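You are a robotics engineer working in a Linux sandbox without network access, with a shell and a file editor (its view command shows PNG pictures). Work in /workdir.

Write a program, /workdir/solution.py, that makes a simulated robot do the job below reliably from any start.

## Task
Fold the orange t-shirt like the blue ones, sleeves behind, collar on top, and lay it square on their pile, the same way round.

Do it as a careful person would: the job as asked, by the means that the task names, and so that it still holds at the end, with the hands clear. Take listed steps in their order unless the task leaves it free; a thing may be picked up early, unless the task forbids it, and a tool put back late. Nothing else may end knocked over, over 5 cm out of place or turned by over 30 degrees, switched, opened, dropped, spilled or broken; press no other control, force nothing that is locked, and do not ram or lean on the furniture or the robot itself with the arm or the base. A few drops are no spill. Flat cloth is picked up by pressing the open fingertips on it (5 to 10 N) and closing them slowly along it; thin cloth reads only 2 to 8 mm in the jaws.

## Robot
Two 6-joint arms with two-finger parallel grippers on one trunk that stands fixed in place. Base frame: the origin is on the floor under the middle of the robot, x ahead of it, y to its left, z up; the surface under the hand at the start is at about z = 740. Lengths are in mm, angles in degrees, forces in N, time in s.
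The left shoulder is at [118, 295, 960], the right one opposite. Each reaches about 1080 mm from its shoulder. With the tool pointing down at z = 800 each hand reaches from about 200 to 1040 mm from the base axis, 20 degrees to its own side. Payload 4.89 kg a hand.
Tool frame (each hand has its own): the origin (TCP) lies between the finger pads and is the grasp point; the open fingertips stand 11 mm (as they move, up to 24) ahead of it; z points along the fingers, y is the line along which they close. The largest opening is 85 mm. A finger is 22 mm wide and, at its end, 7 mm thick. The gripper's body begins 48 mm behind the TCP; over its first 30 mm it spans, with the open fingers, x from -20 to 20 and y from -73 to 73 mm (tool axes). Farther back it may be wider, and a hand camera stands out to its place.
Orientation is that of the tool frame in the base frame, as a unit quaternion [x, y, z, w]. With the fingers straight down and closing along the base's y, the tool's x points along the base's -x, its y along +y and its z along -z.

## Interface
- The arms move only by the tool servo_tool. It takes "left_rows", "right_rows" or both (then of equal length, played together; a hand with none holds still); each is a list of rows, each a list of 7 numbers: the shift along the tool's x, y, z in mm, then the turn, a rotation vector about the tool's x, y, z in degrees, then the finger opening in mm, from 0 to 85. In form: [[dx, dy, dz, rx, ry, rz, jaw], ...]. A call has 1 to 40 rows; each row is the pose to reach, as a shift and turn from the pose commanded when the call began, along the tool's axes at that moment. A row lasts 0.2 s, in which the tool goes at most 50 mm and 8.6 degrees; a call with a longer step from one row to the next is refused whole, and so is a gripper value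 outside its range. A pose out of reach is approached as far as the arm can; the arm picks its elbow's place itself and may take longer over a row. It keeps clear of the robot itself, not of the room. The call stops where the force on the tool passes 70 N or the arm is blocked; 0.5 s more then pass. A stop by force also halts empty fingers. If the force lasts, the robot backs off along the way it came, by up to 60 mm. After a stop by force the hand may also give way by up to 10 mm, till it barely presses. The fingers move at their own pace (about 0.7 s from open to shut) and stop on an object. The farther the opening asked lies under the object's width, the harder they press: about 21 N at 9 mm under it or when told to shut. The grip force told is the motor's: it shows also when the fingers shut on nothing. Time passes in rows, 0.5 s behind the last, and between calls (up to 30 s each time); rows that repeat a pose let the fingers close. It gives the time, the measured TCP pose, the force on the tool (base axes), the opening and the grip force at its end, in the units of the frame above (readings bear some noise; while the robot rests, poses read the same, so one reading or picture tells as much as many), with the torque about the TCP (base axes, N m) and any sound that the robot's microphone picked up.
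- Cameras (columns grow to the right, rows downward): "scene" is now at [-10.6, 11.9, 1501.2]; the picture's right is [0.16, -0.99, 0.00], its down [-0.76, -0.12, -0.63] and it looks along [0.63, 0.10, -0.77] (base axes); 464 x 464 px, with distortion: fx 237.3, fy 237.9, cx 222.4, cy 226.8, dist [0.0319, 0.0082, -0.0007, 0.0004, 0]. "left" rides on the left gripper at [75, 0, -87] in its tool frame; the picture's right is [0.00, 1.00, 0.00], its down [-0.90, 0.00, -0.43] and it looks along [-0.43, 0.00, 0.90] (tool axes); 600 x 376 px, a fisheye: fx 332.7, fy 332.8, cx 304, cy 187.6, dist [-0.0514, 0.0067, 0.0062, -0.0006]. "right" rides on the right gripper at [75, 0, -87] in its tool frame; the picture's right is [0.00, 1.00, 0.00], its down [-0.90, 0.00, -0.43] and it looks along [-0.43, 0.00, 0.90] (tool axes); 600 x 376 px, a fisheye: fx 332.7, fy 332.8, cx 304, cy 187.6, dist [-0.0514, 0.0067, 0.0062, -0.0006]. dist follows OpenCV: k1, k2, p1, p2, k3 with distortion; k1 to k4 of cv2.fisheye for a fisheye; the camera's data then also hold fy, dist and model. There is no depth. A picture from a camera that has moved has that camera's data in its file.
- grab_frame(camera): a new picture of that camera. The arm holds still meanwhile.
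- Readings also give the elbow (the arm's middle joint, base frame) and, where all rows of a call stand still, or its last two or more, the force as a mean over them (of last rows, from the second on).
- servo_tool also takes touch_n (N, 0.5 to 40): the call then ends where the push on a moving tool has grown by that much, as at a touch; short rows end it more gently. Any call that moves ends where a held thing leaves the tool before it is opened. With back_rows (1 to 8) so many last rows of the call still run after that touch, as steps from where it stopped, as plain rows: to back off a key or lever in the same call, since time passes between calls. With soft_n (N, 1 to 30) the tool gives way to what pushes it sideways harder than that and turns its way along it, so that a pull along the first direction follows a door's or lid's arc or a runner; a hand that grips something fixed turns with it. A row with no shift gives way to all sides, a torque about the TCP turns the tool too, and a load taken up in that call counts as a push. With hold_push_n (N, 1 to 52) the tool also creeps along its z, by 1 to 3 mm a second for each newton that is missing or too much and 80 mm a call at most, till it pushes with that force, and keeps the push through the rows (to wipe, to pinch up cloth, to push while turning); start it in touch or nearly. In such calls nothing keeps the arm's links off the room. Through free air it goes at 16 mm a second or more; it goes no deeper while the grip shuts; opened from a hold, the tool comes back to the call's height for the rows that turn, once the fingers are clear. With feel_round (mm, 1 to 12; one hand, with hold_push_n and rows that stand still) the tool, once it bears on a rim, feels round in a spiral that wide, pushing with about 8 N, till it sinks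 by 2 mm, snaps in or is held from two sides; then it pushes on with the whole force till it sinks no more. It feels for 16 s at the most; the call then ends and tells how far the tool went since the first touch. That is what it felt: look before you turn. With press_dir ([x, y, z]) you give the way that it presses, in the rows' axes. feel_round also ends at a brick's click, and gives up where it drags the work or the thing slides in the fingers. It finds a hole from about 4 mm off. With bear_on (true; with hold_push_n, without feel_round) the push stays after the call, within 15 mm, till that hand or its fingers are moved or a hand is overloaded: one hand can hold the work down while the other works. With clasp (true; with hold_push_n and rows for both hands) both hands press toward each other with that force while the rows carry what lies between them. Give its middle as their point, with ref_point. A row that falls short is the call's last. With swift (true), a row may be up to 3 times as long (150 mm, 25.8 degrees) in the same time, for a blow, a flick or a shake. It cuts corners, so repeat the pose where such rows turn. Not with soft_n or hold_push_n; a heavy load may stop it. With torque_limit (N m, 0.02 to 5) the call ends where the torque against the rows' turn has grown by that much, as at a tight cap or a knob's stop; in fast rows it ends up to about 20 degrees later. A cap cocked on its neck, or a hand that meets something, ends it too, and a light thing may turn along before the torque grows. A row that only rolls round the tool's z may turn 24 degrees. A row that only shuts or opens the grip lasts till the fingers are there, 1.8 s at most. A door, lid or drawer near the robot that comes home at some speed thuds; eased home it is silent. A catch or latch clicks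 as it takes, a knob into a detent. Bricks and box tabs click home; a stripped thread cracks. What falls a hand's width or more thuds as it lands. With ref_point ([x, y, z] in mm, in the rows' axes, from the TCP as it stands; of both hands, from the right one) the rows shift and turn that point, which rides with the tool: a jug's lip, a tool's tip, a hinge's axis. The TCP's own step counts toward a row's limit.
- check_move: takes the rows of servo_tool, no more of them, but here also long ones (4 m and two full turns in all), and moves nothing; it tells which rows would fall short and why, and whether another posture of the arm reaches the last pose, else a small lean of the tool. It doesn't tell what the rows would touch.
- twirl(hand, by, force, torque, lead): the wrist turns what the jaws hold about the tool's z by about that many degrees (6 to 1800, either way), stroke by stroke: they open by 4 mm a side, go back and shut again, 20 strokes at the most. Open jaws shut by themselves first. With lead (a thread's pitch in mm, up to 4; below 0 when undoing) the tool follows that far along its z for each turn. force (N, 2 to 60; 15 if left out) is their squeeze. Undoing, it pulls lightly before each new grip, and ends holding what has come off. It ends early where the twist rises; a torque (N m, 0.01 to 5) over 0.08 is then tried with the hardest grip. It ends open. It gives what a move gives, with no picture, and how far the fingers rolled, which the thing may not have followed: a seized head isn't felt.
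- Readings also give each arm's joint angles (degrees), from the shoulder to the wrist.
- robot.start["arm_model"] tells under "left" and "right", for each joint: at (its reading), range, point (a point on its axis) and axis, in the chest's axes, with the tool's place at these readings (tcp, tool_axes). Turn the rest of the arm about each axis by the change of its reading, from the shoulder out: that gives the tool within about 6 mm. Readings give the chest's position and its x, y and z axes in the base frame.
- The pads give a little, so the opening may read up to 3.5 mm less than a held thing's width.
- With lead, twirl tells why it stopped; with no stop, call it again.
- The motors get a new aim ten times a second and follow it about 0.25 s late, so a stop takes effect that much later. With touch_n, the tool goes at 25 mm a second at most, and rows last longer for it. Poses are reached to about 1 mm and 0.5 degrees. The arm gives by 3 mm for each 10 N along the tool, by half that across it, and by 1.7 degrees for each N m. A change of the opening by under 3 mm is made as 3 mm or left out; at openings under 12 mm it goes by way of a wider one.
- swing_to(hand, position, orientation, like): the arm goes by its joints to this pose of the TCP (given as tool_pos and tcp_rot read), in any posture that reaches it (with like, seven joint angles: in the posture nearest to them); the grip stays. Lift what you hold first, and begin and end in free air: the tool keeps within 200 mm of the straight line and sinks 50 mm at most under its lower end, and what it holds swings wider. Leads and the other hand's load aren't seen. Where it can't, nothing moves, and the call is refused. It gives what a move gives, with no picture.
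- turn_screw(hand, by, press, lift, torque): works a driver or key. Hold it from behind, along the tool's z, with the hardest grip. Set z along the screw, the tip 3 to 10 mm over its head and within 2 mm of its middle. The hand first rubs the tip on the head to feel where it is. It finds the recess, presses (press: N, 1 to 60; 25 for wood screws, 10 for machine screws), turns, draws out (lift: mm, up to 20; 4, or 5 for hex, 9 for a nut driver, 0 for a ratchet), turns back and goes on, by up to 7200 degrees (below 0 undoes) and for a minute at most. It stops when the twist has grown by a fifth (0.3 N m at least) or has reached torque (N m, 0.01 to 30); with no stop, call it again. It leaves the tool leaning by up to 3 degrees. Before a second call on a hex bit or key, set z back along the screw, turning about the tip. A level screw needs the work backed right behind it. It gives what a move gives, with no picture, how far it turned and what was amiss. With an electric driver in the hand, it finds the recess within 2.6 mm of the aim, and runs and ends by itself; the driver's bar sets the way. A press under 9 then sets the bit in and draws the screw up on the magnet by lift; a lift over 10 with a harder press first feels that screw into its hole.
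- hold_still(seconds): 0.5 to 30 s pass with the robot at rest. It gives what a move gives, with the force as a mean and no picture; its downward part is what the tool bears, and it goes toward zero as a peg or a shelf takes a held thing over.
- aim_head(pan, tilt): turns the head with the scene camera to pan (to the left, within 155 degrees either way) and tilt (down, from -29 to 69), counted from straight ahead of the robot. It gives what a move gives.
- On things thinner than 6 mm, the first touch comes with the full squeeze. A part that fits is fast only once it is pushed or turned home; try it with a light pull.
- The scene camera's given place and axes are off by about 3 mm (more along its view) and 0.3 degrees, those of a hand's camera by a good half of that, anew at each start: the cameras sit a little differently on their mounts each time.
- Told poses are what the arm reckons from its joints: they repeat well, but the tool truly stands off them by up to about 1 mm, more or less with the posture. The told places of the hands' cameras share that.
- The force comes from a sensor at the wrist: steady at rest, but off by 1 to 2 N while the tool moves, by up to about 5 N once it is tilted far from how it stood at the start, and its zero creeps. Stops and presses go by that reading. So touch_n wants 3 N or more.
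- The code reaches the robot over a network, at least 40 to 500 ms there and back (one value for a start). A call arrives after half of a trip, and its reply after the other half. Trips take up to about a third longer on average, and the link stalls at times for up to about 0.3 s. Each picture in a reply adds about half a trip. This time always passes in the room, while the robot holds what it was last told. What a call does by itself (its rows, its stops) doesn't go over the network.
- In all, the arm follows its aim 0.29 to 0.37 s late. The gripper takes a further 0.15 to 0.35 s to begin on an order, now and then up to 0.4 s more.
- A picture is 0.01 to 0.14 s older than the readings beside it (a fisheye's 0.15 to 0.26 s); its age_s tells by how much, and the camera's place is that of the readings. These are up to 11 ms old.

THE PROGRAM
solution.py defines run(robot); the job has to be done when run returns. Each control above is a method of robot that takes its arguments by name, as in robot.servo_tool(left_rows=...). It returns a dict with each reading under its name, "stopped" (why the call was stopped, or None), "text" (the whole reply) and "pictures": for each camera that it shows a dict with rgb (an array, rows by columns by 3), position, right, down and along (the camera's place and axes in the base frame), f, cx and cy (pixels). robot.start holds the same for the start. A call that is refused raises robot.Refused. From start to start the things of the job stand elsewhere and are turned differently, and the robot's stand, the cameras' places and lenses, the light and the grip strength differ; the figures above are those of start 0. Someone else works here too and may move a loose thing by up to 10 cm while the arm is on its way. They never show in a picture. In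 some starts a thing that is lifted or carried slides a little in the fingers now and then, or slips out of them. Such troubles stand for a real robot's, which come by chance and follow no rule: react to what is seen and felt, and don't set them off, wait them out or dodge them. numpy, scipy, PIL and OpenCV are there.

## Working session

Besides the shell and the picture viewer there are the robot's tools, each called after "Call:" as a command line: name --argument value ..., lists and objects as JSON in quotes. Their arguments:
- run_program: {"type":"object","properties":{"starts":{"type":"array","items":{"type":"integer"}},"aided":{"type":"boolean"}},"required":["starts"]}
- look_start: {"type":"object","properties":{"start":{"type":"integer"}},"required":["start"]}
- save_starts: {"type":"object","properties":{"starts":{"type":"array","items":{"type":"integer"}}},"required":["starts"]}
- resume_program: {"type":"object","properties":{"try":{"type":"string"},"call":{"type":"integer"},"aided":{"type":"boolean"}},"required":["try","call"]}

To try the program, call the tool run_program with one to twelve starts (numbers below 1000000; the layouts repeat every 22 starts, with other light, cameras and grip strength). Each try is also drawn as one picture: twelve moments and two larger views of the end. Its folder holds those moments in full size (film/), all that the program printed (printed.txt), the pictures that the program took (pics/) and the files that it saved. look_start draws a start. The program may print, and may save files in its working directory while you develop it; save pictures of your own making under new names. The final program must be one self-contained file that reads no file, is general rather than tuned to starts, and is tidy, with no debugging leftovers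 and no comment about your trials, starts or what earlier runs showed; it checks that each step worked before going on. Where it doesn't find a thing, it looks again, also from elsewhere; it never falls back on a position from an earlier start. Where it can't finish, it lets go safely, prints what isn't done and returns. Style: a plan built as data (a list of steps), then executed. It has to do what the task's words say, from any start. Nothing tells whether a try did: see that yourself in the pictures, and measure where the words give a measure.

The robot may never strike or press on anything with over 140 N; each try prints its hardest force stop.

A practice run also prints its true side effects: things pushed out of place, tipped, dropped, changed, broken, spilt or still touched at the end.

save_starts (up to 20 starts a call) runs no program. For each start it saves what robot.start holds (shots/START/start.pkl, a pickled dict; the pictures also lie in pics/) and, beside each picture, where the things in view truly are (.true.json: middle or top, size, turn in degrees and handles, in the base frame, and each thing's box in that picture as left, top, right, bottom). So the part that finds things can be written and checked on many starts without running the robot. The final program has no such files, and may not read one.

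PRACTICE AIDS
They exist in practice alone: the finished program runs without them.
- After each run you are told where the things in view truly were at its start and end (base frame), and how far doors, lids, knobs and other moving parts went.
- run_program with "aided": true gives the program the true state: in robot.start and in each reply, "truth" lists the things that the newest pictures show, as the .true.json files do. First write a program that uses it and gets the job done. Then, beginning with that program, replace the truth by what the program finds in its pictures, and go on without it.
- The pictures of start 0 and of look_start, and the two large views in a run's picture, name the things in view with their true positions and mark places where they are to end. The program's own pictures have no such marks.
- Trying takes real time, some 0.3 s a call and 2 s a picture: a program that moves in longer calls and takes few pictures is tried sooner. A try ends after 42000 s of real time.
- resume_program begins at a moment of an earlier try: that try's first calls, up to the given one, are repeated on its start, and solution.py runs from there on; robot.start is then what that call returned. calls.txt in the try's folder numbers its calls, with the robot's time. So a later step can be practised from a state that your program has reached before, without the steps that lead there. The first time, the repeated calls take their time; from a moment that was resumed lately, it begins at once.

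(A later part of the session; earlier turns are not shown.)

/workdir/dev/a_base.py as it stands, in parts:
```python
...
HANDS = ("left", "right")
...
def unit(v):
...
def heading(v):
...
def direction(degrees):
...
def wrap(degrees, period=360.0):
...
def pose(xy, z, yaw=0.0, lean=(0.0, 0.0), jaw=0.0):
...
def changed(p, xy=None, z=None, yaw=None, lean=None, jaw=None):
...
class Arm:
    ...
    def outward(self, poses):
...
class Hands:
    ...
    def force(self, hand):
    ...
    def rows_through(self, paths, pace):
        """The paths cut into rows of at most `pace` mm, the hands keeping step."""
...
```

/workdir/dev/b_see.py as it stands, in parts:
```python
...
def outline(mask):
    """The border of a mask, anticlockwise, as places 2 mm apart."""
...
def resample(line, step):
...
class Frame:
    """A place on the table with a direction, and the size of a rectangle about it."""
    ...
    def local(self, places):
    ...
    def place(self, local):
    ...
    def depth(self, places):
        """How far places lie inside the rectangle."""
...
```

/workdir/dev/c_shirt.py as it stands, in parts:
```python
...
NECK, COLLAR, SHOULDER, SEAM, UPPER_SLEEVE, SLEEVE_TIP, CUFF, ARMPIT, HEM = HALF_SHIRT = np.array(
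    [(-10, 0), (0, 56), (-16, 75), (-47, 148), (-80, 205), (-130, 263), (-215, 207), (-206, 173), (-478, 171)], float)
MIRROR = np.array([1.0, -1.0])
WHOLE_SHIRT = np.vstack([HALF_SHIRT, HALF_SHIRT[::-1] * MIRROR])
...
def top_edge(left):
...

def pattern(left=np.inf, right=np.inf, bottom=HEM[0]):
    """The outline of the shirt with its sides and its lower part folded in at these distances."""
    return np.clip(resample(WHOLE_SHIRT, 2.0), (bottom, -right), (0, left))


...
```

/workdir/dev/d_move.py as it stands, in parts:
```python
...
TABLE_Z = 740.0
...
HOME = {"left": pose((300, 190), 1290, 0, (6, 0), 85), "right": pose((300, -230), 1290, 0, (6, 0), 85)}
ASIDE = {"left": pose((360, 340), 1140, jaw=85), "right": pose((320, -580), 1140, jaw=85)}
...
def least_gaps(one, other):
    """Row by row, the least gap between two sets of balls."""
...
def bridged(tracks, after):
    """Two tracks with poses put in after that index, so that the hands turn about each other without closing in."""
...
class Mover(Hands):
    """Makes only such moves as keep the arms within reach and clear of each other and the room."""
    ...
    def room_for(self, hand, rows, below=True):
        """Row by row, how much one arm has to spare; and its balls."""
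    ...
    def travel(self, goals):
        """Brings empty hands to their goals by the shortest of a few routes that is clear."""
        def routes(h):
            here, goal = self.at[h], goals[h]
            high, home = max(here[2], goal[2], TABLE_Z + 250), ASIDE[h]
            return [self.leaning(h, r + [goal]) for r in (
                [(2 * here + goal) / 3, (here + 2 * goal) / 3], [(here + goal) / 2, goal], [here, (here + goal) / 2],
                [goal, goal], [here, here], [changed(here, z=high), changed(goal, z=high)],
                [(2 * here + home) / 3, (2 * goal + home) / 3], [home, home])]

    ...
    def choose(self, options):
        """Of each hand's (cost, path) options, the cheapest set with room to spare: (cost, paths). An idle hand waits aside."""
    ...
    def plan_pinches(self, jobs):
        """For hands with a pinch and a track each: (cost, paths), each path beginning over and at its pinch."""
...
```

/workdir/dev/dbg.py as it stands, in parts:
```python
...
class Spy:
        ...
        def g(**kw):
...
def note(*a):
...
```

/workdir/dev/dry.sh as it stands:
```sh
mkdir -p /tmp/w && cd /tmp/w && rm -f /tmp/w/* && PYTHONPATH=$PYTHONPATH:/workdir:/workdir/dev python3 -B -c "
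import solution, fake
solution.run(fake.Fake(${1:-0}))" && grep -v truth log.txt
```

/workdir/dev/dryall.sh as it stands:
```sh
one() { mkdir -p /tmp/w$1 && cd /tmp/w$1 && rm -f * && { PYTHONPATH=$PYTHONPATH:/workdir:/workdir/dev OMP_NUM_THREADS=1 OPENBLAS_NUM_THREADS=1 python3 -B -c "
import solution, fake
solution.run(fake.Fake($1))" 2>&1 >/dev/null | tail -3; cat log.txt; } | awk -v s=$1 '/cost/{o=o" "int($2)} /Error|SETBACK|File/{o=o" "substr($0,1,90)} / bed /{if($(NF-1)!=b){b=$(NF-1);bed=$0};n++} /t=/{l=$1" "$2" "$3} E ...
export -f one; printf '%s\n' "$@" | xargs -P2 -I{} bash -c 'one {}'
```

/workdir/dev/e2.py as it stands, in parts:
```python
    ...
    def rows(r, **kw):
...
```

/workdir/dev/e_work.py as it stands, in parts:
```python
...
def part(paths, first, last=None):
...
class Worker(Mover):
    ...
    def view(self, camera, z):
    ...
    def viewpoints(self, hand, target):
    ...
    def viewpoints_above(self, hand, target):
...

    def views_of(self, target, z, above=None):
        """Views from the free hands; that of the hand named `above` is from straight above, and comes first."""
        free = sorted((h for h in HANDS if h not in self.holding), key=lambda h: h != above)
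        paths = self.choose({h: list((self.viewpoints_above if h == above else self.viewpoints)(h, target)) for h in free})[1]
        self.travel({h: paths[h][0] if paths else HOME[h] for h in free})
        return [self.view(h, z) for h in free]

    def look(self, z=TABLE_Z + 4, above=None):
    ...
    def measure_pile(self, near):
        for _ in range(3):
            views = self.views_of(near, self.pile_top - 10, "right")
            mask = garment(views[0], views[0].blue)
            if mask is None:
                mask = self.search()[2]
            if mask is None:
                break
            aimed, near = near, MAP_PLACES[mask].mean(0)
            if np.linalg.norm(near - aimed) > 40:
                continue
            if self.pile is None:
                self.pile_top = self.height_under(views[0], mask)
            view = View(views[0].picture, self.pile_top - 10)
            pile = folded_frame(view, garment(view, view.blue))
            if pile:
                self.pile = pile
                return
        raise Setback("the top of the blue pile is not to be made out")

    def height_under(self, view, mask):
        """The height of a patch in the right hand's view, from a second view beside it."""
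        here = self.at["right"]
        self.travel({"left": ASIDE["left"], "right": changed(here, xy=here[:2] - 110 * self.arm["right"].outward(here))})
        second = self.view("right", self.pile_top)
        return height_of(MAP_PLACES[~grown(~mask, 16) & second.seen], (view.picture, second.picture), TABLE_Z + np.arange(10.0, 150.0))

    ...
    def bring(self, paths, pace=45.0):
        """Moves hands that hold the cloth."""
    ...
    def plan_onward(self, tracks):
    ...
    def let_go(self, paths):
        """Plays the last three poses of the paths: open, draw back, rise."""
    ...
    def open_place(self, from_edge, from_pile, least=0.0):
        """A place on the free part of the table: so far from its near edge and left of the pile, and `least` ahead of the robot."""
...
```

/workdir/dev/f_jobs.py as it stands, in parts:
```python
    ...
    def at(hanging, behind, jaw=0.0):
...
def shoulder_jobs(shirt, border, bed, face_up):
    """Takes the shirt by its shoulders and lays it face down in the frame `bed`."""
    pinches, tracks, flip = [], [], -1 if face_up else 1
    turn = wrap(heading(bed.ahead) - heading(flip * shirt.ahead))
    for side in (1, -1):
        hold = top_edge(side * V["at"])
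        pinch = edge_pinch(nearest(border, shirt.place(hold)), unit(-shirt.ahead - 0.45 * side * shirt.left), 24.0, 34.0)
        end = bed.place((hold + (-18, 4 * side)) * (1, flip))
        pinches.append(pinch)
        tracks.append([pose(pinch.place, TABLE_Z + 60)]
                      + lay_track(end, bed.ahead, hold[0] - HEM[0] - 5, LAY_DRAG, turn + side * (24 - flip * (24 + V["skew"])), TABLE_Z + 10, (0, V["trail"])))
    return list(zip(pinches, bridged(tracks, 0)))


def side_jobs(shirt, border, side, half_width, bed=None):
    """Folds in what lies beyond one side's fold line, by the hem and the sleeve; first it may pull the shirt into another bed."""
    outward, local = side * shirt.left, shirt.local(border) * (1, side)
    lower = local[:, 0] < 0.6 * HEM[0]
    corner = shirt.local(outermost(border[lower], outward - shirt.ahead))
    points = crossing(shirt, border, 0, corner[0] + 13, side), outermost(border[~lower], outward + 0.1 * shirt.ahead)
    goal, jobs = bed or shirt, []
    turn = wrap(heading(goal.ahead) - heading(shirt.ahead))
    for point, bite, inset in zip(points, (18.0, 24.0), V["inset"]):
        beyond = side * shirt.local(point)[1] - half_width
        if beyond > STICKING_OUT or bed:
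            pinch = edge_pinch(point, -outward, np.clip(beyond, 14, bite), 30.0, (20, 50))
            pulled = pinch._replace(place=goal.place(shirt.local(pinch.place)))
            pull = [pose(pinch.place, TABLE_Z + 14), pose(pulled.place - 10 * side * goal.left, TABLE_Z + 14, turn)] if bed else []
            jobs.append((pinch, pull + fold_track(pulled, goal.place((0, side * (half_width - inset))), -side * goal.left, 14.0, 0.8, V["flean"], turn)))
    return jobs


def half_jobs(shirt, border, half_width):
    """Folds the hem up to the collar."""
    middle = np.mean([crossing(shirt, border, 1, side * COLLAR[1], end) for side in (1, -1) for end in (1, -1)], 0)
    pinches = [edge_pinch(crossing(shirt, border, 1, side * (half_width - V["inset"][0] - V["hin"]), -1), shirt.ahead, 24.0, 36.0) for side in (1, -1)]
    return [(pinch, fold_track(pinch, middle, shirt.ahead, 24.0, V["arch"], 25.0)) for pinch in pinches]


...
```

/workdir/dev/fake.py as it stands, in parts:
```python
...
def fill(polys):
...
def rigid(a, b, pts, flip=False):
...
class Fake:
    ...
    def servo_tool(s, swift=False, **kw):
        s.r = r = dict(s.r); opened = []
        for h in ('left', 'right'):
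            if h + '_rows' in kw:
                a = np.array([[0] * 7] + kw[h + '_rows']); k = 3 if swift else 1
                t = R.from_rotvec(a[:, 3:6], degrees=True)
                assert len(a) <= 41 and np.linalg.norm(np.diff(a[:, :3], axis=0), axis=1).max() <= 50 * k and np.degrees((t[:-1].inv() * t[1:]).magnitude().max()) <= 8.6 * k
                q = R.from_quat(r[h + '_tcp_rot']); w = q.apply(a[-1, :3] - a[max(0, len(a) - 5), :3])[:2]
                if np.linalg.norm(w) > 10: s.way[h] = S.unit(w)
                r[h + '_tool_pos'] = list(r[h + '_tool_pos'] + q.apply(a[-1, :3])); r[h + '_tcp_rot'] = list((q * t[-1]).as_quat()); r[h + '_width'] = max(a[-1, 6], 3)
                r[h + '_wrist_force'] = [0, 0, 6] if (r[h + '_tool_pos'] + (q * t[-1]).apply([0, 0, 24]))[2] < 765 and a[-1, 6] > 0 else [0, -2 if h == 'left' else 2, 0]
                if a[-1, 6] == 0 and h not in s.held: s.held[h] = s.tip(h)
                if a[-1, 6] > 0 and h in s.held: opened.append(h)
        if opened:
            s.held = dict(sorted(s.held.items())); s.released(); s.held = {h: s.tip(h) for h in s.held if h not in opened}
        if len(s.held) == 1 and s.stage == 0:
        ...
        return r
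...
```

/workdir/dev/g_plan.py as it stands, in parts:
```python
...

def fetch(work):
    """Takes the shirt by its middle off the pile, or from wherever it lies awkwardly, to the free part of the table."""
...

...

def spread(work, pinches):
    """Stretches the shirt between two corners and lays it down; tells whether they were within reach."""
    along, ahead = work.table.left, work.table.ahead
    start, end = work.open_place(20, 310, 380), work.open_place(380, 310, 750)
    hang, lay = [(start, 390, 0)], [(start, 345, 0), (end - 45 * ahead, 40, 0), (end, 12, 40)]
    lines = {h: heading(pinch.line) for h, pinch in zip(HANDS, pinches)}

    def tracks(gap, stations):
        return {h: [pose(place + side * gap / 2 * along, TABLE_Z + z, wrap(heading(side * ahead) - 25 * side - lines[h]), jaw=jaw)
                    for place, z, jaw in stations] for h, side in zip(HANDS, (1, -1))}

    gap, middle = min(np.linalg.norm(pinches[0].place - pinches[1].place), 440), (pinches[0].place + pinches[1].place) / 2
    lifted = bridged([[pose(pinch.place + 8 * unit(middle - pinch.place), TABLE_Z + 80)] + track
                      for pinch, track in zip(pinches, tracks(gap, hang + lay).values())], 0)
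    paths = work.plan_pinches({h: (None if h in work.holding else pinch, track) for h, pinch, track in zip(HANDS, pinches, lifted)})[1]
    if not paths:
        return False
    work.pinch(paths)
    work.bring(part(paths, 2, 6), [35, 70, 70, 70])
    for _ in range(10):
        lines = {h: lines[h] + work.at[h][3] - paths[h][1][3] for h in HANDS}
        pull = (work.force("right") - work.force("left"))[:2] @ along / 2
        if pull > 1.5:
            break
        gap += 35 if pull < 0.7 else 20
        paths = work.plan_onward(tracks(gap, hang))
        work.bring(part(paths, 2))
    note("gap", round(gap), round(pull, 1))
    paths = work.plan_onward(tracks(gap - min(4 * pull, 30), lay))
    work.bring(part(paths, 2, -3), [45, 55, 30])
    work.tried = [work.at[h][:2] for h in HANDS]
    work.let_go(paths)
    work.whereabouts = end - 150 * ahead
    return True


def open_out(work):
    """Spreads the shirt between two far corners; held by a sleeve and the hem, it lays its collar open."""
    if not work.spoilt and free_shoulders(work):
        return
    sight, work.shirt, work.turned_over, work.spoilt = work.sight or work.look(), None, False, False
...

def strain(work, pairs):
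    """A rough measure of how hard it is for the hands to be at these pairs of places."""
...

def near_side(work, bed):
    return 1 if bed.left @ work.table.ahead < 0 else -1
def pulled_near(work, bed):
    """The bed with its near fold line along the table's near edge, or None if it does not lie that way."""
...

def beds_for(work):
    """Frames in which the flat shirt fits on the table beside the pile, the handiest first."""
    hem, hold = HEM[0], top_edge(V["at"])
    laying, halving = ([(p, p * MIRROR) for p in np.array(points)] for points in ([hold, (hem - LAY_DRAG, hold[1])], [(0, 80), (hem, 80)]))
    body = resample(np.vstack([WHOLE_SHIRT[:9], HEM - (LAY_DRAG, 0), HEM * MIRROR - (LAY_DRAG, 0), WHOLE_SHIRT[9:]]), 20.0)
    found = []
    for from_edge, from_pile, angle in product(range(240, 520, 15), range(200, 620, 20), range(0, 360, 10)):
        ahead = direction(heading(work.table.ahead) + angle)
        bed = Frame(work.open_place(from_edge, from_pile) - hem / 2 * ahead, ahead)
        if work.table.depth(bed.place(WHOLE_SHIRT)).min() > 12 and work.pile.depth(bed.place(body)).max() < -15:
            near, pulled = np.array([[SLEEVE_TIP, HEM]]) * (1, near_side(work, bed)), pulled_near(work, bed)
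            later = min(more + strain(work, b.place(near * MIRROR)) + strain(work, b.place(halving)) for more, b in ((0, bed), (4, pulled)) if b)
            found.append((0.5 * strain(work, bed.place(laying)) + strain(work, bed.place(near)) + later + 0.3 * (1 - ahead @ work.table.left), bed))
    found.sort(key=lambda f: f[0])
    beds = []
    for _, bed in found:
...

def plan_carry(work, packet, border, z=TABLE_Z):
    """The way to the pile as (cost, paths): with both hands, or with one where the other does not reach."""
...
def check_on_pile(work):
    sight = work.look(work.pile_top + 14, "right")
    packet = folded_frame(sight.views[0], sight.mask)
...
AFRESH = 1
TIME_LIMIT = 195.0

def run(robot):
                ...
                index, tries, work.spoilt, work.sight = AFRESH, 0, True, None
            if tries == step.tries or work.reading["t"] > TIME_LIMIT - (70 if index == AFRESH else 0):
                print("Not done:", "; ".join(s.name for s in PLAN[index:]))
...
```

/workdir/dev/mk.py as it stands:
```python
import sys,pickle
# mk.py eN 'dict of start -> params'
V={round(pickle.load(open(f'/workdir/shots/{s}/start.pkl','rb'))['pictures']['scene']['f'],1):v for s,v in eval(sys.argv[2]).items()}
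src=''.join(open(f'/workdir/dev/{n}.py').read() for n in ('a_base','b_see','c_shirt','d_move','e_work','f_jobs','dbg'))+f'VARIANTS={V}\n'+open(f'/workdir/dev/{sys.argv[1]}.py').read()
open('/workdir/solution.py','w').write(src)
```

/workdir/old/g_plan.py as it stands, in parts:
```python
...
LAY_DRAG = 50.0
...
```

```bash
cd /workdir && cat > dev/sub.py <<'E'
def sub(f,a,b):
    s=open(f'/workdir/dev/{f}.py').read(); assert s.count(a)==1,(f,a,s.count(a)); open(f'/workdir/dev/{f}.py','w').write(s.replace(a,b))
E
python3 - <<'E'
exec(open('/workdir/dev/sub.py').read())
sub('f_jobs','turn + side * (24 - flip * (24 + V["skew"]))','turn - side * (24 - flip * (24 - V["skew"]))')
sub('e_work','''        """Views from the free hands; that of the hand named `above` is from straight above, and comes first."""
        free = sorted((h for h in HANDS if h not in self.holding), key=lambda h: h != above)
        paths = self.choose({h: list((self.viewpoints_above if h == above else self.viewpoints)(h, target)) for h in free})[1]
        self.travel({h: paths[h][0] if paths else HOME[h] for h in free})
        return [self.view(h, z) for h in free]
''','''        """Views from the free hands, or the right hand's alone from straight above."""
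        free = [h for h in HANDS if h not in self.holding]
        options = {"right": list(self.viewpoints_above("right", target))} if above else {h: list(self.viewpoints(h, target)) for h in free}
        paths = self.choose({**options, **{h: [(0.0, [self.at[h]])] for h in self.holding}})[1]
        self.travel({h: paths.get(h, [ASIDE[h]])[0] if paths else HOME[h] for h in free})
        return [self.view(h, z) for h in options]
''')
sub('e_work','def views_of(self, target, z, above=None)','def views_of(self, target, z, above)')
sub('e_work','above=None','above=False')
sub('e_work','self.pile_top - 10, "right")','self.pile_top - 10, above=True)')
sub('e_work','{"left": ASIDE["left"], "right": changed','{"right": changed')
sub('g_plan','work.pile_top + 14, "right")','work.pile_top + 14, above=True)')
E
python3 dev/mk.py g_plan "{}"; time bash dev/dryall.sh $(seq 0 21) | sort -k2 -n
```

```text
== 0:   bed [372. 172.] 170 18.0 90.1 False n=4 | 23 41 5 5 | #89 22s t=106.8
== 1: n= |    SETBACK there is no clear way for the hands    SETBACK there is no clear way for the hands    SETBACK there is no clear way for the hands    SETBACK there is no clear way for the hands    SETBACK there is no clear way for the hands    SETBACK there is no clear way for the hands    SETBACK there is no clear way for the hands    SETBACK there is no clear way for the hands    SETBACK there is no clear way for the hands    SETBACK there is no clear way for the hands    SETBACK there is no clear way for the hands    SETBACK there is no clear way for the hands | #8 1s t=5.4
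== 2:   bed [831. 428.] 80 20.4 183.8 False n=11 | 4    SETBACK something still sticks out at the side 3    SETBACK something still sticks out at the side 3    SETBACK something still sticks out at the side    SETBACK the collar does not lie open yet    SETBACK the collar does not lie open yet    SETBACK the collar does not lie open yet | #120 56s t=136.5
== 3:   bed [831. 342.] 70 18.5 90.6 False n=3 | 3    SETBACK something still sticks out at the side 3    SETBACK the shirt has lost its shape    SETBACK the collar does not lie open yet    SETBACK the collar does not lie open yet    SETBACK the collar does not lie open yet    SETBACK the collar does not lie open yet | #118 36s t=139.9
== 4:   bed [819. 339.] 70 18.5 84.9 False n=3 | 3    SETBACK something still sticks out at the side 3    SETBACK the shirt has lost its shape    SETBACK the collar does not lie open yet    SETBACK the collar does not lie open yet    SETBACK the collar does not lie open yet    SETBACK the collar does not lie open yet | #118 38s t=139.1
== 5: n= |    SETBACK there is no clear way for the hands    SETBACK there is no clear way for the hands    SETBACK there is no clear way for the hands    SETBACK there is no clear way for the hands    SETBACK there is no clear way for the hands    SETBACK there is no clear way for the hands    SETBACK there is no clear way for the hands    SETBACK there is no clear way for the hands    SETBACK there is no clear way for the hands    SETBACK there is no clear way for the hands    SETBACK there is no clear way for the hands    SETBACK there is no clear way for the hands | #8 1s t=5.2
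== 6: n= |    SETBACK there is no clear way for the hands    SETBACK there is no clear way for the hands    SETBACK there is no clear way for the hands    SETBACK there is no clear way for the hands    SETBACK there is no clear way for the hands    SETBACK there is no clear way for the hands    SETBACK there is no clear way for the hands    SETBACK there is no clear way for the hands    SETBACK there is no clear way for the hands    SETBACK there is no clear way for the hands    SETBACK there is no clear way for the hands    SETBACK there is no clear way for the hands | #8 1s t=5.4
== 7:   bed [542. 401.] 100 8.8 70.4 False n=3 | 3 4 13 38 | #89 27s t=106.4
== 8: n= |    SETBACK there is no clear way for the hands    SETBACK there is no clear way for the hands    SETBACK there is no clear way for the hands    SETBACK there is no clear way for the hands    SETBACK there is no clear way for the hands    SETBACK there is no clear way for the hands    SETBACK there is no clear way for the hands    SETBACK there is no clear way for the hands    SETBACK there is no clear way for the hands    SETBACK there is no clear way for the hands    SETBACK there is no clear way for the hands    SETBACK there is no clear way for the hands | #19 2s t=21.4
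== 9:   bed [779. 400.] 80 18.2 90.0 False n=3 | 3    SETBACK something still sticks out at the side 3    SETBACK something still sticks out at the side 3    SETBACK something still sticks out at the side    SETBACK the collar does not lie open yet    SETBACK the collar does not lie open yet    SETBACK the collar does not lie open yet | #120 44s t=135.9
== 10: n= |    SETBACK the trailing corner is out of reach    SETBACK the trailing corner is out of reach    SETBACK the trailing corner is out of reach    SETBACK the trailing corner is out of reach    SETBACK the trailing corner is out of reach    SETBACK the trailing corner is out of reach    SETBACK the trailing corner is out of reach | #87 6s t=127.3
== 11:   bed [466. 420.] 100 15.5 103.0 False n=4 | 6 16 24 38 | #89 39s t=106.8
== 12: n= |    SETBACK there is no clear way for the hands    SETBACK there is no clear way for the hands    SETBACK there is no clear way for the hands    SETBACK there is no clear way for the hands    SETBACK there is no clear way for the hands    SETBACK there is no clear way for the hands    SETBACK there is no clear way for the hands    SETBACK there is no clear way for the hands    SETBACK there is no clear way for the hands    SETBACK there is no clear way for the hands    SETBACK there is no clear way for the hands    SETBACK there is no clear way for the hands | #8 1s t=5.6
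== 13:   bed [432. 368.] 120 14.9 81.8 False n=5 | 2 4 23 36 | #89 36s t=106.2
== 14:   bed [969. 377.] 70 inf inf False n=32 |    SETBACK the hands cannot reach to lay the shirt flat    SETBACK the hands cannot reach to lay the shirt flat    SETBACK the collar does not lie open yet    SETBACK the collar does not lie open yet    SETBACK the collar does not lie open yet    SETBACK the trailing corner is out of reach | #110 16s t=132.6
== 15:   bed [353.  -7.] -180 20.1 58.1 False n=1 | 15 12 4 8 | #89 19s t=106.4
== 16:   bed [358.  62.] 180 17.7 83.0 False n=3 | 34 20 4 5 | #89 21s t=106.4
== 17:   bed [378. 412.] 130 13.8 113.4 False n=5 | 15 41 32 12 | #89 24s t=106.4
== 18:   bed [940. 410.] 70 26.2 132.4 False n=7 | 5    SETBACK something still sticks out at the side 4    SETBACK the shirt has lost its shape    SETBACK the collar does not lie open yet    SETBACK the collar does not lie open yet | #107 29s t=127.9
== 19:   bed [408.  61.] 180 19.6 96.7 False n=4 | 41 27 9 5 | #89 20s t=106.2
== 20: n= |    SETBACK there is no clear way for the hands    SETBACK there is no clear way for the hands    SETBACK there is no clear way for the hands    SETBACK there is no clear way for the hands    SETBACK there is no clear way for the hands    SETBACK there is no clear way for the hands    SETBACK there is no clear way for the hands    SETBACK there is no clear way for the hands    SETBACK there is no clear way for the hands    SETBACK there is no clear way for the hands    SETBACK there is no clear way for the hands    SETBACK there is no clear way for the hands | #8 1s t=5.0
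== 21:   bed [681. 373.] 80 15.6 89.0 False n=4 | 3 4 21 33 | #89 33s t=107.0
real	4m25.894s
user	8m4.740s
sys	0m10.860s
```

```bash
cd /workdir && python3 - <<'E'
exec(open('/workdir/dev/sub.py').read())
sub('fake',"        s.r = r = dict(s.r); opened = []\n","""        if s.stage > 1 and len(s.held) == 2 and len(kw) == 2:
            P = {}
            for h in s.held:
                a = np.array(kw[h + '_rows']); q = R.from_quat(s.r[h + '_tcp_rot'])
                P[h] = s.r[h + '_tool_pos'] + q.apply(a[:, :3]) + (q * R.from_rotvec(a[:, 3:6], degrees=True)).apply([0, 0, 24])
            k = np.cumprod(abs(P['left'][:, 2] - 754) < 0.6).sum()
            if k > 1 and len(P['left']) > 8:
                s.mask = fill([rigid([s.held[h] for h in P], [P[h][k - 1, :2] for h in P], S.outline(s.mask))]); s.held = {h: P[h][k - 1, :2] for h in P}
        s.r = r = dict(s.r); opened = []
""")
E
sed -i 's/o=o" "substr($0,1,90)/if($0!=p\&\&k++<2)o=o" "substr($0,1,90);p=$0/' dev/dryall.sh; head -12 /tmp/w1/log.txt | cut -c1-150; head -24 /tmp/w8/log.txt | tail -8 | cut -c1-150;  WHY=1 bash dev/dry.sh 10 | grep -E "room|gaps| of |table" | head -8 | cut -c1-420
```

```text
   {'at': 180, 'skew': 12, 'trail': 0, 'inset': (10, 4), 'flean': 35, 'hin': 20, 'arch': 0.7, 'span': 72, 'bite': 36, 'taut': 1, 'drag': 5, 'lean': (1
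#1 0s t=1.5 n=4 l[297,190,1314] F[0,-2,0] w85.0 r[297,-230,1314] F[0,2,0] w85.0 
#2 0s t=1.5 n=0 
#3 pic scene
     truth [[416, -103, 742], [484, -150, 745], [485, -207, 741], [436, -34, 741]] [594.0, -143.0, 749.0] 0.18 828.0
#4 0s t=3.0 n=4 l[360,340,1164] F[0,-2,0] w85.0 r[548,-531,1133] F[0,2,0] w85.0 
#5 pic right
     truth [[416, -103, 742], [484, -150, 745], [485, -207, 741], [436, -34, 741]] [594.0, -143.0, 749.0] 0.18 828.0
#6 1s t=3.9 n=1 r[440,-507,1133] F[0,2,0] w85.0 
#7 pic right
     truth [[416, -103, 742], [484, -150, 745], [485, -207, 741], [436, -34, 741]] [594.0, -143.0, 749.0] 0.18 828.0
   table [ 708. -143.] [ 752. 1454.] pile [ 487. -505.] -4.0 [233. 207.] 781.0
     truth [[354, -245, 742], [434, -267, 745], [454, -320, 741], [350, -173, 741]] [535.0, -223.0, 749.0] 0.18 828.0
#11 2s t=7.3 n=4 l[345,-170,872] F[0,-2,0] w40.0 r[320,-580,1164] F[0,2,0] w85.0 
#12 pic left
     truth [[354, -245, 742], [434, -267, 745], [454, -320, 741], [350, -173, 741]] [535.0, -223.0, 749.0] 0.18 828.0
   unmoved 0 0
#13 2s t=8.8 n=4 l[345,-170,762] F[0,0,6] w40.0 
#14 2s t=9.9 n=2 l[345,-170,762] F[0,-2,0] w3 
#15 2s t=13.2 n=13 l[471,-315,1386] F[0,-2,0] w3 
Setback (open the shirt out): the trailing corner is out of reach.
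Setback (open the shirt out): the trailing corner is out of reach.
Setback (open the shirt out): the trailing corner is out of reach.
Setback (open the shirt out): the trailing corner is out of reach.
Setback (open the shirt out): the trailing corner is out of reach.
Setback (open the shirt out): the trailing corner is out of reach.
Setback (open the shirt out): the trailing corner is out of reach.
   table [ 884. -405.] [ 752. 1394.] pile [ 532. -528.] -61.0 [233. 207.] 781.0
```

```bash
cd /workdir && cat >> dev/dbg.py <<'E'
_travel = Mover.travel
def _travelled(W, goals):
    try: return _travel(W, goals)
    except Setback:
        P = {h: [g] for h, g in goals.items()}; rows = W.rows_through(P, 60.0); n = len(next(iter(rows.values())))
        l, r = (W.room_for(h, np.vstack([W.at[h], rows.get(h, [W.at[h]] * n)])) for h in HANDS)
        note("NOWAY", [W.at[h].round() for h in HANDS], {h: g.round() for h, g in goals.items()}, l[0].round(), r[0].round(), least_gaps(l[1:], r[1:]).round()); raise
Mover.travel = _travelled
E
python3 dev/mk.py g_plan "{}"; for s in 1 8; do bash dev/dry.sh $s | grep NOWAY | head -1 | sed 's/array//g; s/  */ /g'; done;  WHY=1 bash dev/dry.sh 10 | grep -E "room|gaps|[0-9] of " | head -4 | cut -c1-520
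```

```text
 NOWAY [([ 278., 7., 1240., -30., 10., -5., 85.]), ([ 278., -243., 1240., 30., 10., 5., 85.])] {'left': ([432., -27., 848., -57., -0., 0., 40.]), 'right': ([ 320., -580., 1140., 0., 0., 0., 85.])} [188. 195. 207. 222. 241. 262. 286. 300. 300.] [ 29. 10. 0. 0. 10. 29. 53. 82. 114.] [107. 149. 194. 238. 229. 223. 222. 231. 245.]
 NOWAY [([480., 310., 820., -35., 0., 0., 0.]), ([ 320., -580., 1140., 0., 0., 0., 85.])] {'right': ([ 263., -215., 1240., 30., 10., 5., 85.])} [74. 74. 74. 74. 74. 74. 74. 74.] [114. 74. 39. 11. -4. -4. 12. 41.] [315. 294. 288. 305. 348. 402. 422. 371.]
   left 0 of 6 []
   right 192 of 192 [(-151, -26, -14), (-151, -13, -7), (-151, 0, 0), (-151, 13, 7), (-151, 26, 14), (-151, 37, 20), (-116, -19, -38), (-116, -13, -27), (-116, -7, -13), (-116, 0, 0), (-116, 7, 13), (-116, 13, 27), (-116, 19, 38), (-6, -30, 3), (-6, -15, 2), (-6, 0, 0), (-6, 15, -2), (-6, 30, -3), (-6, 42, -5), (29, -26, -14), (29, -13, -7), (29, 0, 0), (29, 13, 7), (29, 26, 14), (29, 37, 20), (64, -19, -38), (64, -13, -27), (64, -7, -13), (64, 0, 0), (64, 7, 13)]
   left best room [  14.   17.   27.   15.   33.   15.  -79. -127. -127. -120. -112.] track [[1083.0, 85.0, 820.0, 0.0], [1007.0, 80.0, 923.0, -17.0], [931.0, 74.0, 1027.0, -33.0], [855.0, 69.0, 1130.0, -50.0], [855.0, 69.0, 1085.0, -50.0], [1078.0, -154.0, 780.0, -50.0], [1110.0, -186.0, 752.0, -50.0]] at [1089.   91.  820.  -75.   61.  -20.    0.]
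   right best room [163. 145. 191. 211. 203. 204. 192. 162. 162. 156. 139.] track [[787.0, -186.0, 820.0, 0.0], [711.0, -200.0, 923.0, 14.0], [635.0, -213.0, 1027.0, 27.0], [560.0, -227.0, 1130.0, 41.0], [560.0, -227.0, 1085.0, 41.0], [782.0, -449.0, 780.0, 41.0], [814.0, -481.0, 752.0, 41.0]] at [ 558. -225. 1240.    8.   11.    1.   85.]
```

```bash
cd /workdir && python3 - <<'E'
exec(open('/workdir/dev/sub.py').read())
sub('d_move','''            high, home = max(here[2], goal[2], TABLE_Z + 250), ASIDE[h]
''','''            high, home = max(here[2], goal[2], TABLE_Z + 250), ASIDE[h]
            thirds = np.linspace(here, goal, 4)[1:3]
''')
sub('d_move','''                [(2 * here + goal) / 3, (here + 2 * goal) / 3], [(here + goal) / 2, goal], [here, (here + goal) / 2],
                [goal, goal], [here, here], [changed(here, z=high), changed(goal, z=high)],
''','''                list(thirds), [(here + goal) / 2, goal], [here, (here + goal) / 2], [goal, goal], [here, here],
                [changed(here, z=high), changed(goal, z=high)], [changed(p, xy=p[:2] + 90 * self.arm[h].outward(p)) for p in thirds],
''')
s=open('/workdir/dev/g_plan.py').read()
a=s.index('def spread('); b=s.index('def open_out')
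s=s[:a]+'''def spread(work, pinches):
    """Stretches the shirt between two corners and lays it down; tells whether they were within reach."""
    gap, middle = min(np.linalg.norm(pinches[0].place - pinches[1].place), 440), (pinches[0].place + pinches[1].place) / 2
    lines = {h: heading(pinch.line) for h, pinch in zip(HANDS, pinches)}
    hang, lay = [(-360, 390, 0)], [(-360, 345, 0), (-45, 40, 0), (0, 12, 40)]
    ends = np.array([[(0, 250), (0, -250)], [(-360, 250), (-360, -250)]])

    def handiness(bed):
        return strain(work, bed.place(ends), [HANDS]) + 2 * (1 - bed.ahead @ work.table.ahead)

    def tracks(bed, gap, stations):
        return {h: [pose(bed.place((at, side * gap / 2)), TABLE_Z + z, wrap(heading(side * bed.ahead) - 25 * side - lines[h]), jaw=jaw)
                    for at, z, jaw in stations] for h, side in zip(HANDS, (1, -1))}

    for bed in free_places(work, np.array([(20, 270), (-360, 230), (-360, -230), (20, -270)]), handiness)[:5]:
        lifted = bridged([[pose(pinch.place + 8 * unit(middle - pinch.place), TABLE_Z + 80)] + track
                          for pinch, track in zip(pinches, tracks(bed, gap, hang).values())], 0)
        paths = work.plan_pinches({h: (None if h in work.holding else pinch, track + tracks(bed, 500, lay)[h])
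                                   for h, pinch, track in zip(HANDS, pinches, lifted)})[1]
        if paths:
            break
    else:
        return False
    note("spread", bed.origin.round(), round(heading(bed.ahead)))
    work.pinch(paths)
    work.bring(part(paths, 2, 6), [35, 70, 70, 70])
    for _ in range(10):
        lines = {h: lines[h] + work.at[h][3] - paths[h][1][3] for h in HANDS}
        pull = (work.force("right") - work.force("left"))[:2] @ bed.left / 2
        if pull > 1.5 or gap > 510:
            break
        gap += 35 if pull < 0.7 else 20
        paths = work.plan_onward(tracks(bed, gap, hang))
        work.bring(part(paths, 2))
    note("gap", round(gap), round(pull, 1))
    paths = work.plan_onward(tracks(bed, min(gap - np.clip(4 * pull, 0, 30), 510), lay))
    work.bring(part(paths, 2, -3), [45, 55, 30])
    work.tried = [work.at[h][:2] for h in HANDS]
    work.let_go(paths)
    work.whereabouts = bed.place((-150, 0))
    return True


'''+s[b:]
a=s.index('def strain'); b=s.index('def near_side')
s=s[:a]+s[b:]
s=s.replace('def fetch(','''def strain(work, pairs, orders=(HANDS, HANDS[::-1])):
    """A rough measure of how hard it is for the hands to be at these pairs of places."""
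    def one(hand, places):
        away = np.linalg.norm(places - work.arm[hand].base[:2], axis=1)
        return (np.maximum(away - 780, 0) / 140) ** 3 + (np.maximum(400 - away, 0) / 90) ** 3 + np.maximum(away - 1070, 0)

    return min(np.sum(one(a, pairs[:, 0]) + one(b, pairs[:, 1])) for a, b in orders)


def free_places(work, shape, cost):
    """Frames, all unlike, in which a shape fits on the table beside the pile; the cheapest first."""
    rim, found, beds = resample(np.vstack([shape, shape[:1]]), 25.0), [], []
    for from_edge, from_pile, angle in product(range(200, 520, 15), range(200, 620, 20), range(0, 360, 10)):
        ahead = direction(heading(work.table.ahead) + angle)
        bed = Frame(work.open_place(from_edge, from_pile) - rim[:, 0].mean() * ahead, ahead)
        if work.table.depth(bed.place(shape)).min() > 12 and work.pile.depth(bed.place(rim)).max() < -20:
            found.append(bed)
    for bed in sorted(found, key=cost):
        if len(beds) < 16 and all(np.linalg.norm(bed.origin - b.origin) > 50 or bed.ahead @ b.ahead < 0.97 for b in beds):
            beds.append(bed)
    return beds


def fetch(''')
a=s.index('def beds_for'); b=s.index('def plan_carry')
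s=s[:a]+'''def beds_for(work):
    """Frames in which to lay the shirt flat, the handiest first."""
    hem, hold = HEM[0], top_edge(V["at"])
    laying, halving = ([(p, p * MIRROR) for p in np.array(points)] for points in ([hold, (hem - LAY_DRAG, hold[1])], [(0, 80), (hem, 80)]))

    def handiness(bed):
        near = np.array([[SLEEVE_TIP, HEM]]) * (1, near_side(work, bed))
        later = min(more + strain(work, b.place(near * MIRROR)) + strain(work, b.place(halving)) for more, b in ((0, bed), (4, pulled_near(work, bed))) if b)
        return 0.5 * strain(work, bed.place(laying)) + strain(work, bed.place(near)) + later + 0.3 * (1 - bed.ahead @ work.table.left) + 4 * max(bed.ahead @ work.pile.ahead - 0.5, 0)

    trailing = np.array([hem - LAY_DRAG, 150])
    return free_places(work, np.vstack([WHOLE_SHIRT[:9], trailing, trailing * MIRROR, WHOLE_SHIRT[9:]]), handiness)


'''+s[b:]
open('/workdir/dev/g_plan.py','w').write(s)
E
python3 dev/mk.py g_plan "{}"; time bash dev/dryall.sh $(seq 0 21) | sort -k2 -n | sed 's/  */ /g'
```

```text
== 0: bed [387. 195.] 170 22.2 96.7 False n=4 | 10 46 13 5 | #89 26s t=106.8
== 1: bed [348. -53.] 180 20.5 84.0 False n=3 | 17 7 4 36 | #89 32s t=106.6
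== 2: bed [884. 337.] 70 26.1 183.6 False n=11 | 3 5 18 104 SETBACK the shirt has come unfolded SETBACK the collar does not lie open yet | #100 44s t=130.5
== 3: bed [799. 353.] 80 21.7 94.2 False n=4 | 3 4 16 21 | #89 29s t=109.8
== 4: bed [787. 350.] 80 20.9 87.7 False n=3 | 3 4 15 17 | #89 29s t=108.8
== 5: bed [248. 121.] 150 14.2 91.4 False n=5 | 2 2 15 61 | #89 48s t=106.6
== 6: bed [467. 362.] 100 12.8 83.2 False n=3 | 2 4 18 40 | #89 43s t=107.4
== 7: bed [544. 401.] 100 9.1 70.3 False n=2 | 3 4 13 38 | #89 36s t=106.2
== 8: bed [507. 189.] 90 12.8 101.7 False n=4 | 2 4 10 72 | #89 58s t=107.4
== 9: bed [787. 400.] 80 18.3 90.0 False n=3 | 3 4 20 17 | #89 30s t=108.0
== 10: bed [1068. -121.] 35 inf inf False n=32 | SETBACK the hands cannot reach to lay the shirt flat SETBACK the collar does not lie open yet | #110 30s t=145.7
== 11: bed [483. 400.] 100 13.3 84.8 False n=3 | 6 4 18 38 | #89 36s t=106.6
== 12: bed [309. 7.] 180 18.3 47.8 False n=1 | 4 5 3 16 | #89 22s t=107.2
== 13: bed [468. 405.] 110 13.8 84.9 False n=3 | 2 4 23 40 | #89 38s t=106.0
== 14: bed [937. 427.] 80 inf inf False n=32 | SETBACK the hands cannot reach to lay the shirt flat SETBACK the collar does not lie open yet | #116 29s t=145.1
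== 15: bed [353. -7.] -180 20.3 58.2 False n=1 | 16 12 4 8 | #89 23s t=106.2
== 16: bed [617. 381.] 90 10.9 55.4 False n=2 | 3 4 19 14 | #89 33s t=106.2
== 17: bed [447. 493.] 110 24.5 107.3 False n=5 | 20 16 35 19 | #89 39s t=106.0
== 18: bed [952. 409.] 70 33.4 139.3 False n=8 | 6 23 28 23 | #89 25s t=111.4
== 19: bed [667. 400.] 90 11.6 62.4 False n=2 | 3 4 21 22 | #89 34s t=106.4
== 20: bed [254. 113.] 160 18.9 84.7 False n=5 | 2 1 15 46 | #89 56s t=106.6
== 21: bed [659. 397.] 90 11.7 61.7 False n=1 | 3 4 21 20 | #89 29s t=106.0
real	6m34.354s
user	12m39.281s
sys	0m16.017s
```

```bash
cd /workdir && python3 - <<'E'
exec(open('/workdir/dev/sub.py').read())
sub('c_shirt','''def pattern(left=np.inf, right=np.inf, bottom=HEM[0]):
    """The outline of the shirt with its sides and its lower part folded in at these distances."""
    return np.clip(resample(WHOLE_SHIRT, 2.0), (bottom, -right), (0, left))
''','''def inset(ahead):
    """How much narrower than the pile a side is folded, since it springs back, most at the hem."""
    return np.interp(ahead, (HEM[0], SLEEVE_TIP[0]), V["inset"])


def pattern(left=np.inf, right=np.inf):
    """The outline of the shirt with its sides folded in for these half widths."""
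    ahead, across = resample(WHOLE_SHIRT, 2.0).T
    return np.column_stack([ahead, np.clip(across, inset(ahead) - right, left - inset(ahead))])
''')
sub('f_jobs','for point, bite, inset in zip(points, (18.0, 24.0), V["inset"]):','for point, bite in zip(points, (18.0, 24.0)):')
sub('f_jobs','(half_width - inset)','(half_width - inset(shirt.local(point)[0]))')
sub('f_jobs','half_width - V["inset"][0] - V["hin"]','half_width - inset(HEM[0]) - V["hin"]')
E
cat > dev/v8.txt <<'E'
{0:{}, 1:dict(inset=(22,4),span=64,hin=14), 2:dict(bite=44), 3:dict(at=190,inset=(16,6),lean=(40,40),hin=16), 5:dict(at=170,skew=0,inset=(22,4),hin=14,lean=(10,30)),
8:dict(at=190,skew=0,trail=25,span=80), 12:dict(at=200,inset=(22,8),hin=14,span=60,flean=50), 18:dict(inset=(16,4),hin=16), 19:dict(trail=25,inset=(16,6),hin=16,span=64,taut=-3,flean=50),
21:dict(skew=24,inset=(28,6),hin=12,span=68,drag=20), 29:dict(at=190,skew=24,inset=(16,6),hin=16,span=64,taut=3,lean=(55,45)), 38:dict(one=1,bite=40,inset=(16,6),hin=16,drag=30)}
E
python3 dev/mk.py g_plan "$(cat dev/v8.txt)"; bash dev/dryall.sh 1 3 5 8 12 18 19 21 29 38 | sort -k2 -n | sed 's/  */ /g'
```

```text
== 1: bed [348. 7.] 180 18.8 88.4 False n=3 | 14 14 3 41 | #89 32s t=107.2
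== 3: bed [799. 353.] 80 21.7 94.0 False n=5 | 3 4 19 19 | #89 31s t=109.6
== 5: bed [248. 121.] 150 14.2 93.0 False n=7 | 2 2 17 60 | #89 66s t=106.4
== 8: bed [507. 189.] 90 13.8 99.0 False n=4 | 2 4 10 69 | #89 65s t=107.6
== 12: bed [309. 7.] 180 18.3 56.8 False n=1 | 7 7 3 21 | #89 25s t=107.0
== 18: bed [952. 409.] 70 33.4 139.7 False n=8 | 6 23 28 24 | #89 26s t=111.2
== 19: bed [667. 400.] 90 23.2 77.5 False n=2 | 8 4 21 19 | #89 32s t=106.4
== 21: bed [659. 397.] 90 11.7 66.7 False n=1 | 3 4 21 21 | #89 28s t=105.8
== 29: bed [546. 401.] 100 9.9 70.0 False n=2 | 3 4 14 39 | #89 39s t=106.0
== 38: bed [617. 382.] 90 10.9 143.5 False n=8 | 3 4 19 104 SETBACK the shirt has come unfolded SETBACK the collar does not lie open yet | #108 51s t=136.9
```

```bash
cd /workdir && sed -i 's/^TIME_LIMIT = 195.0/TIME_LIMIT = 240.0/; s/(70 if index == AFRESH else 0)/(110 if index == AFRESH else 0)/' dev/g_plan.py && python3 dev/mk.py g_plan "$(cat dev/v8.txt)"
```

```text
(no output)
```

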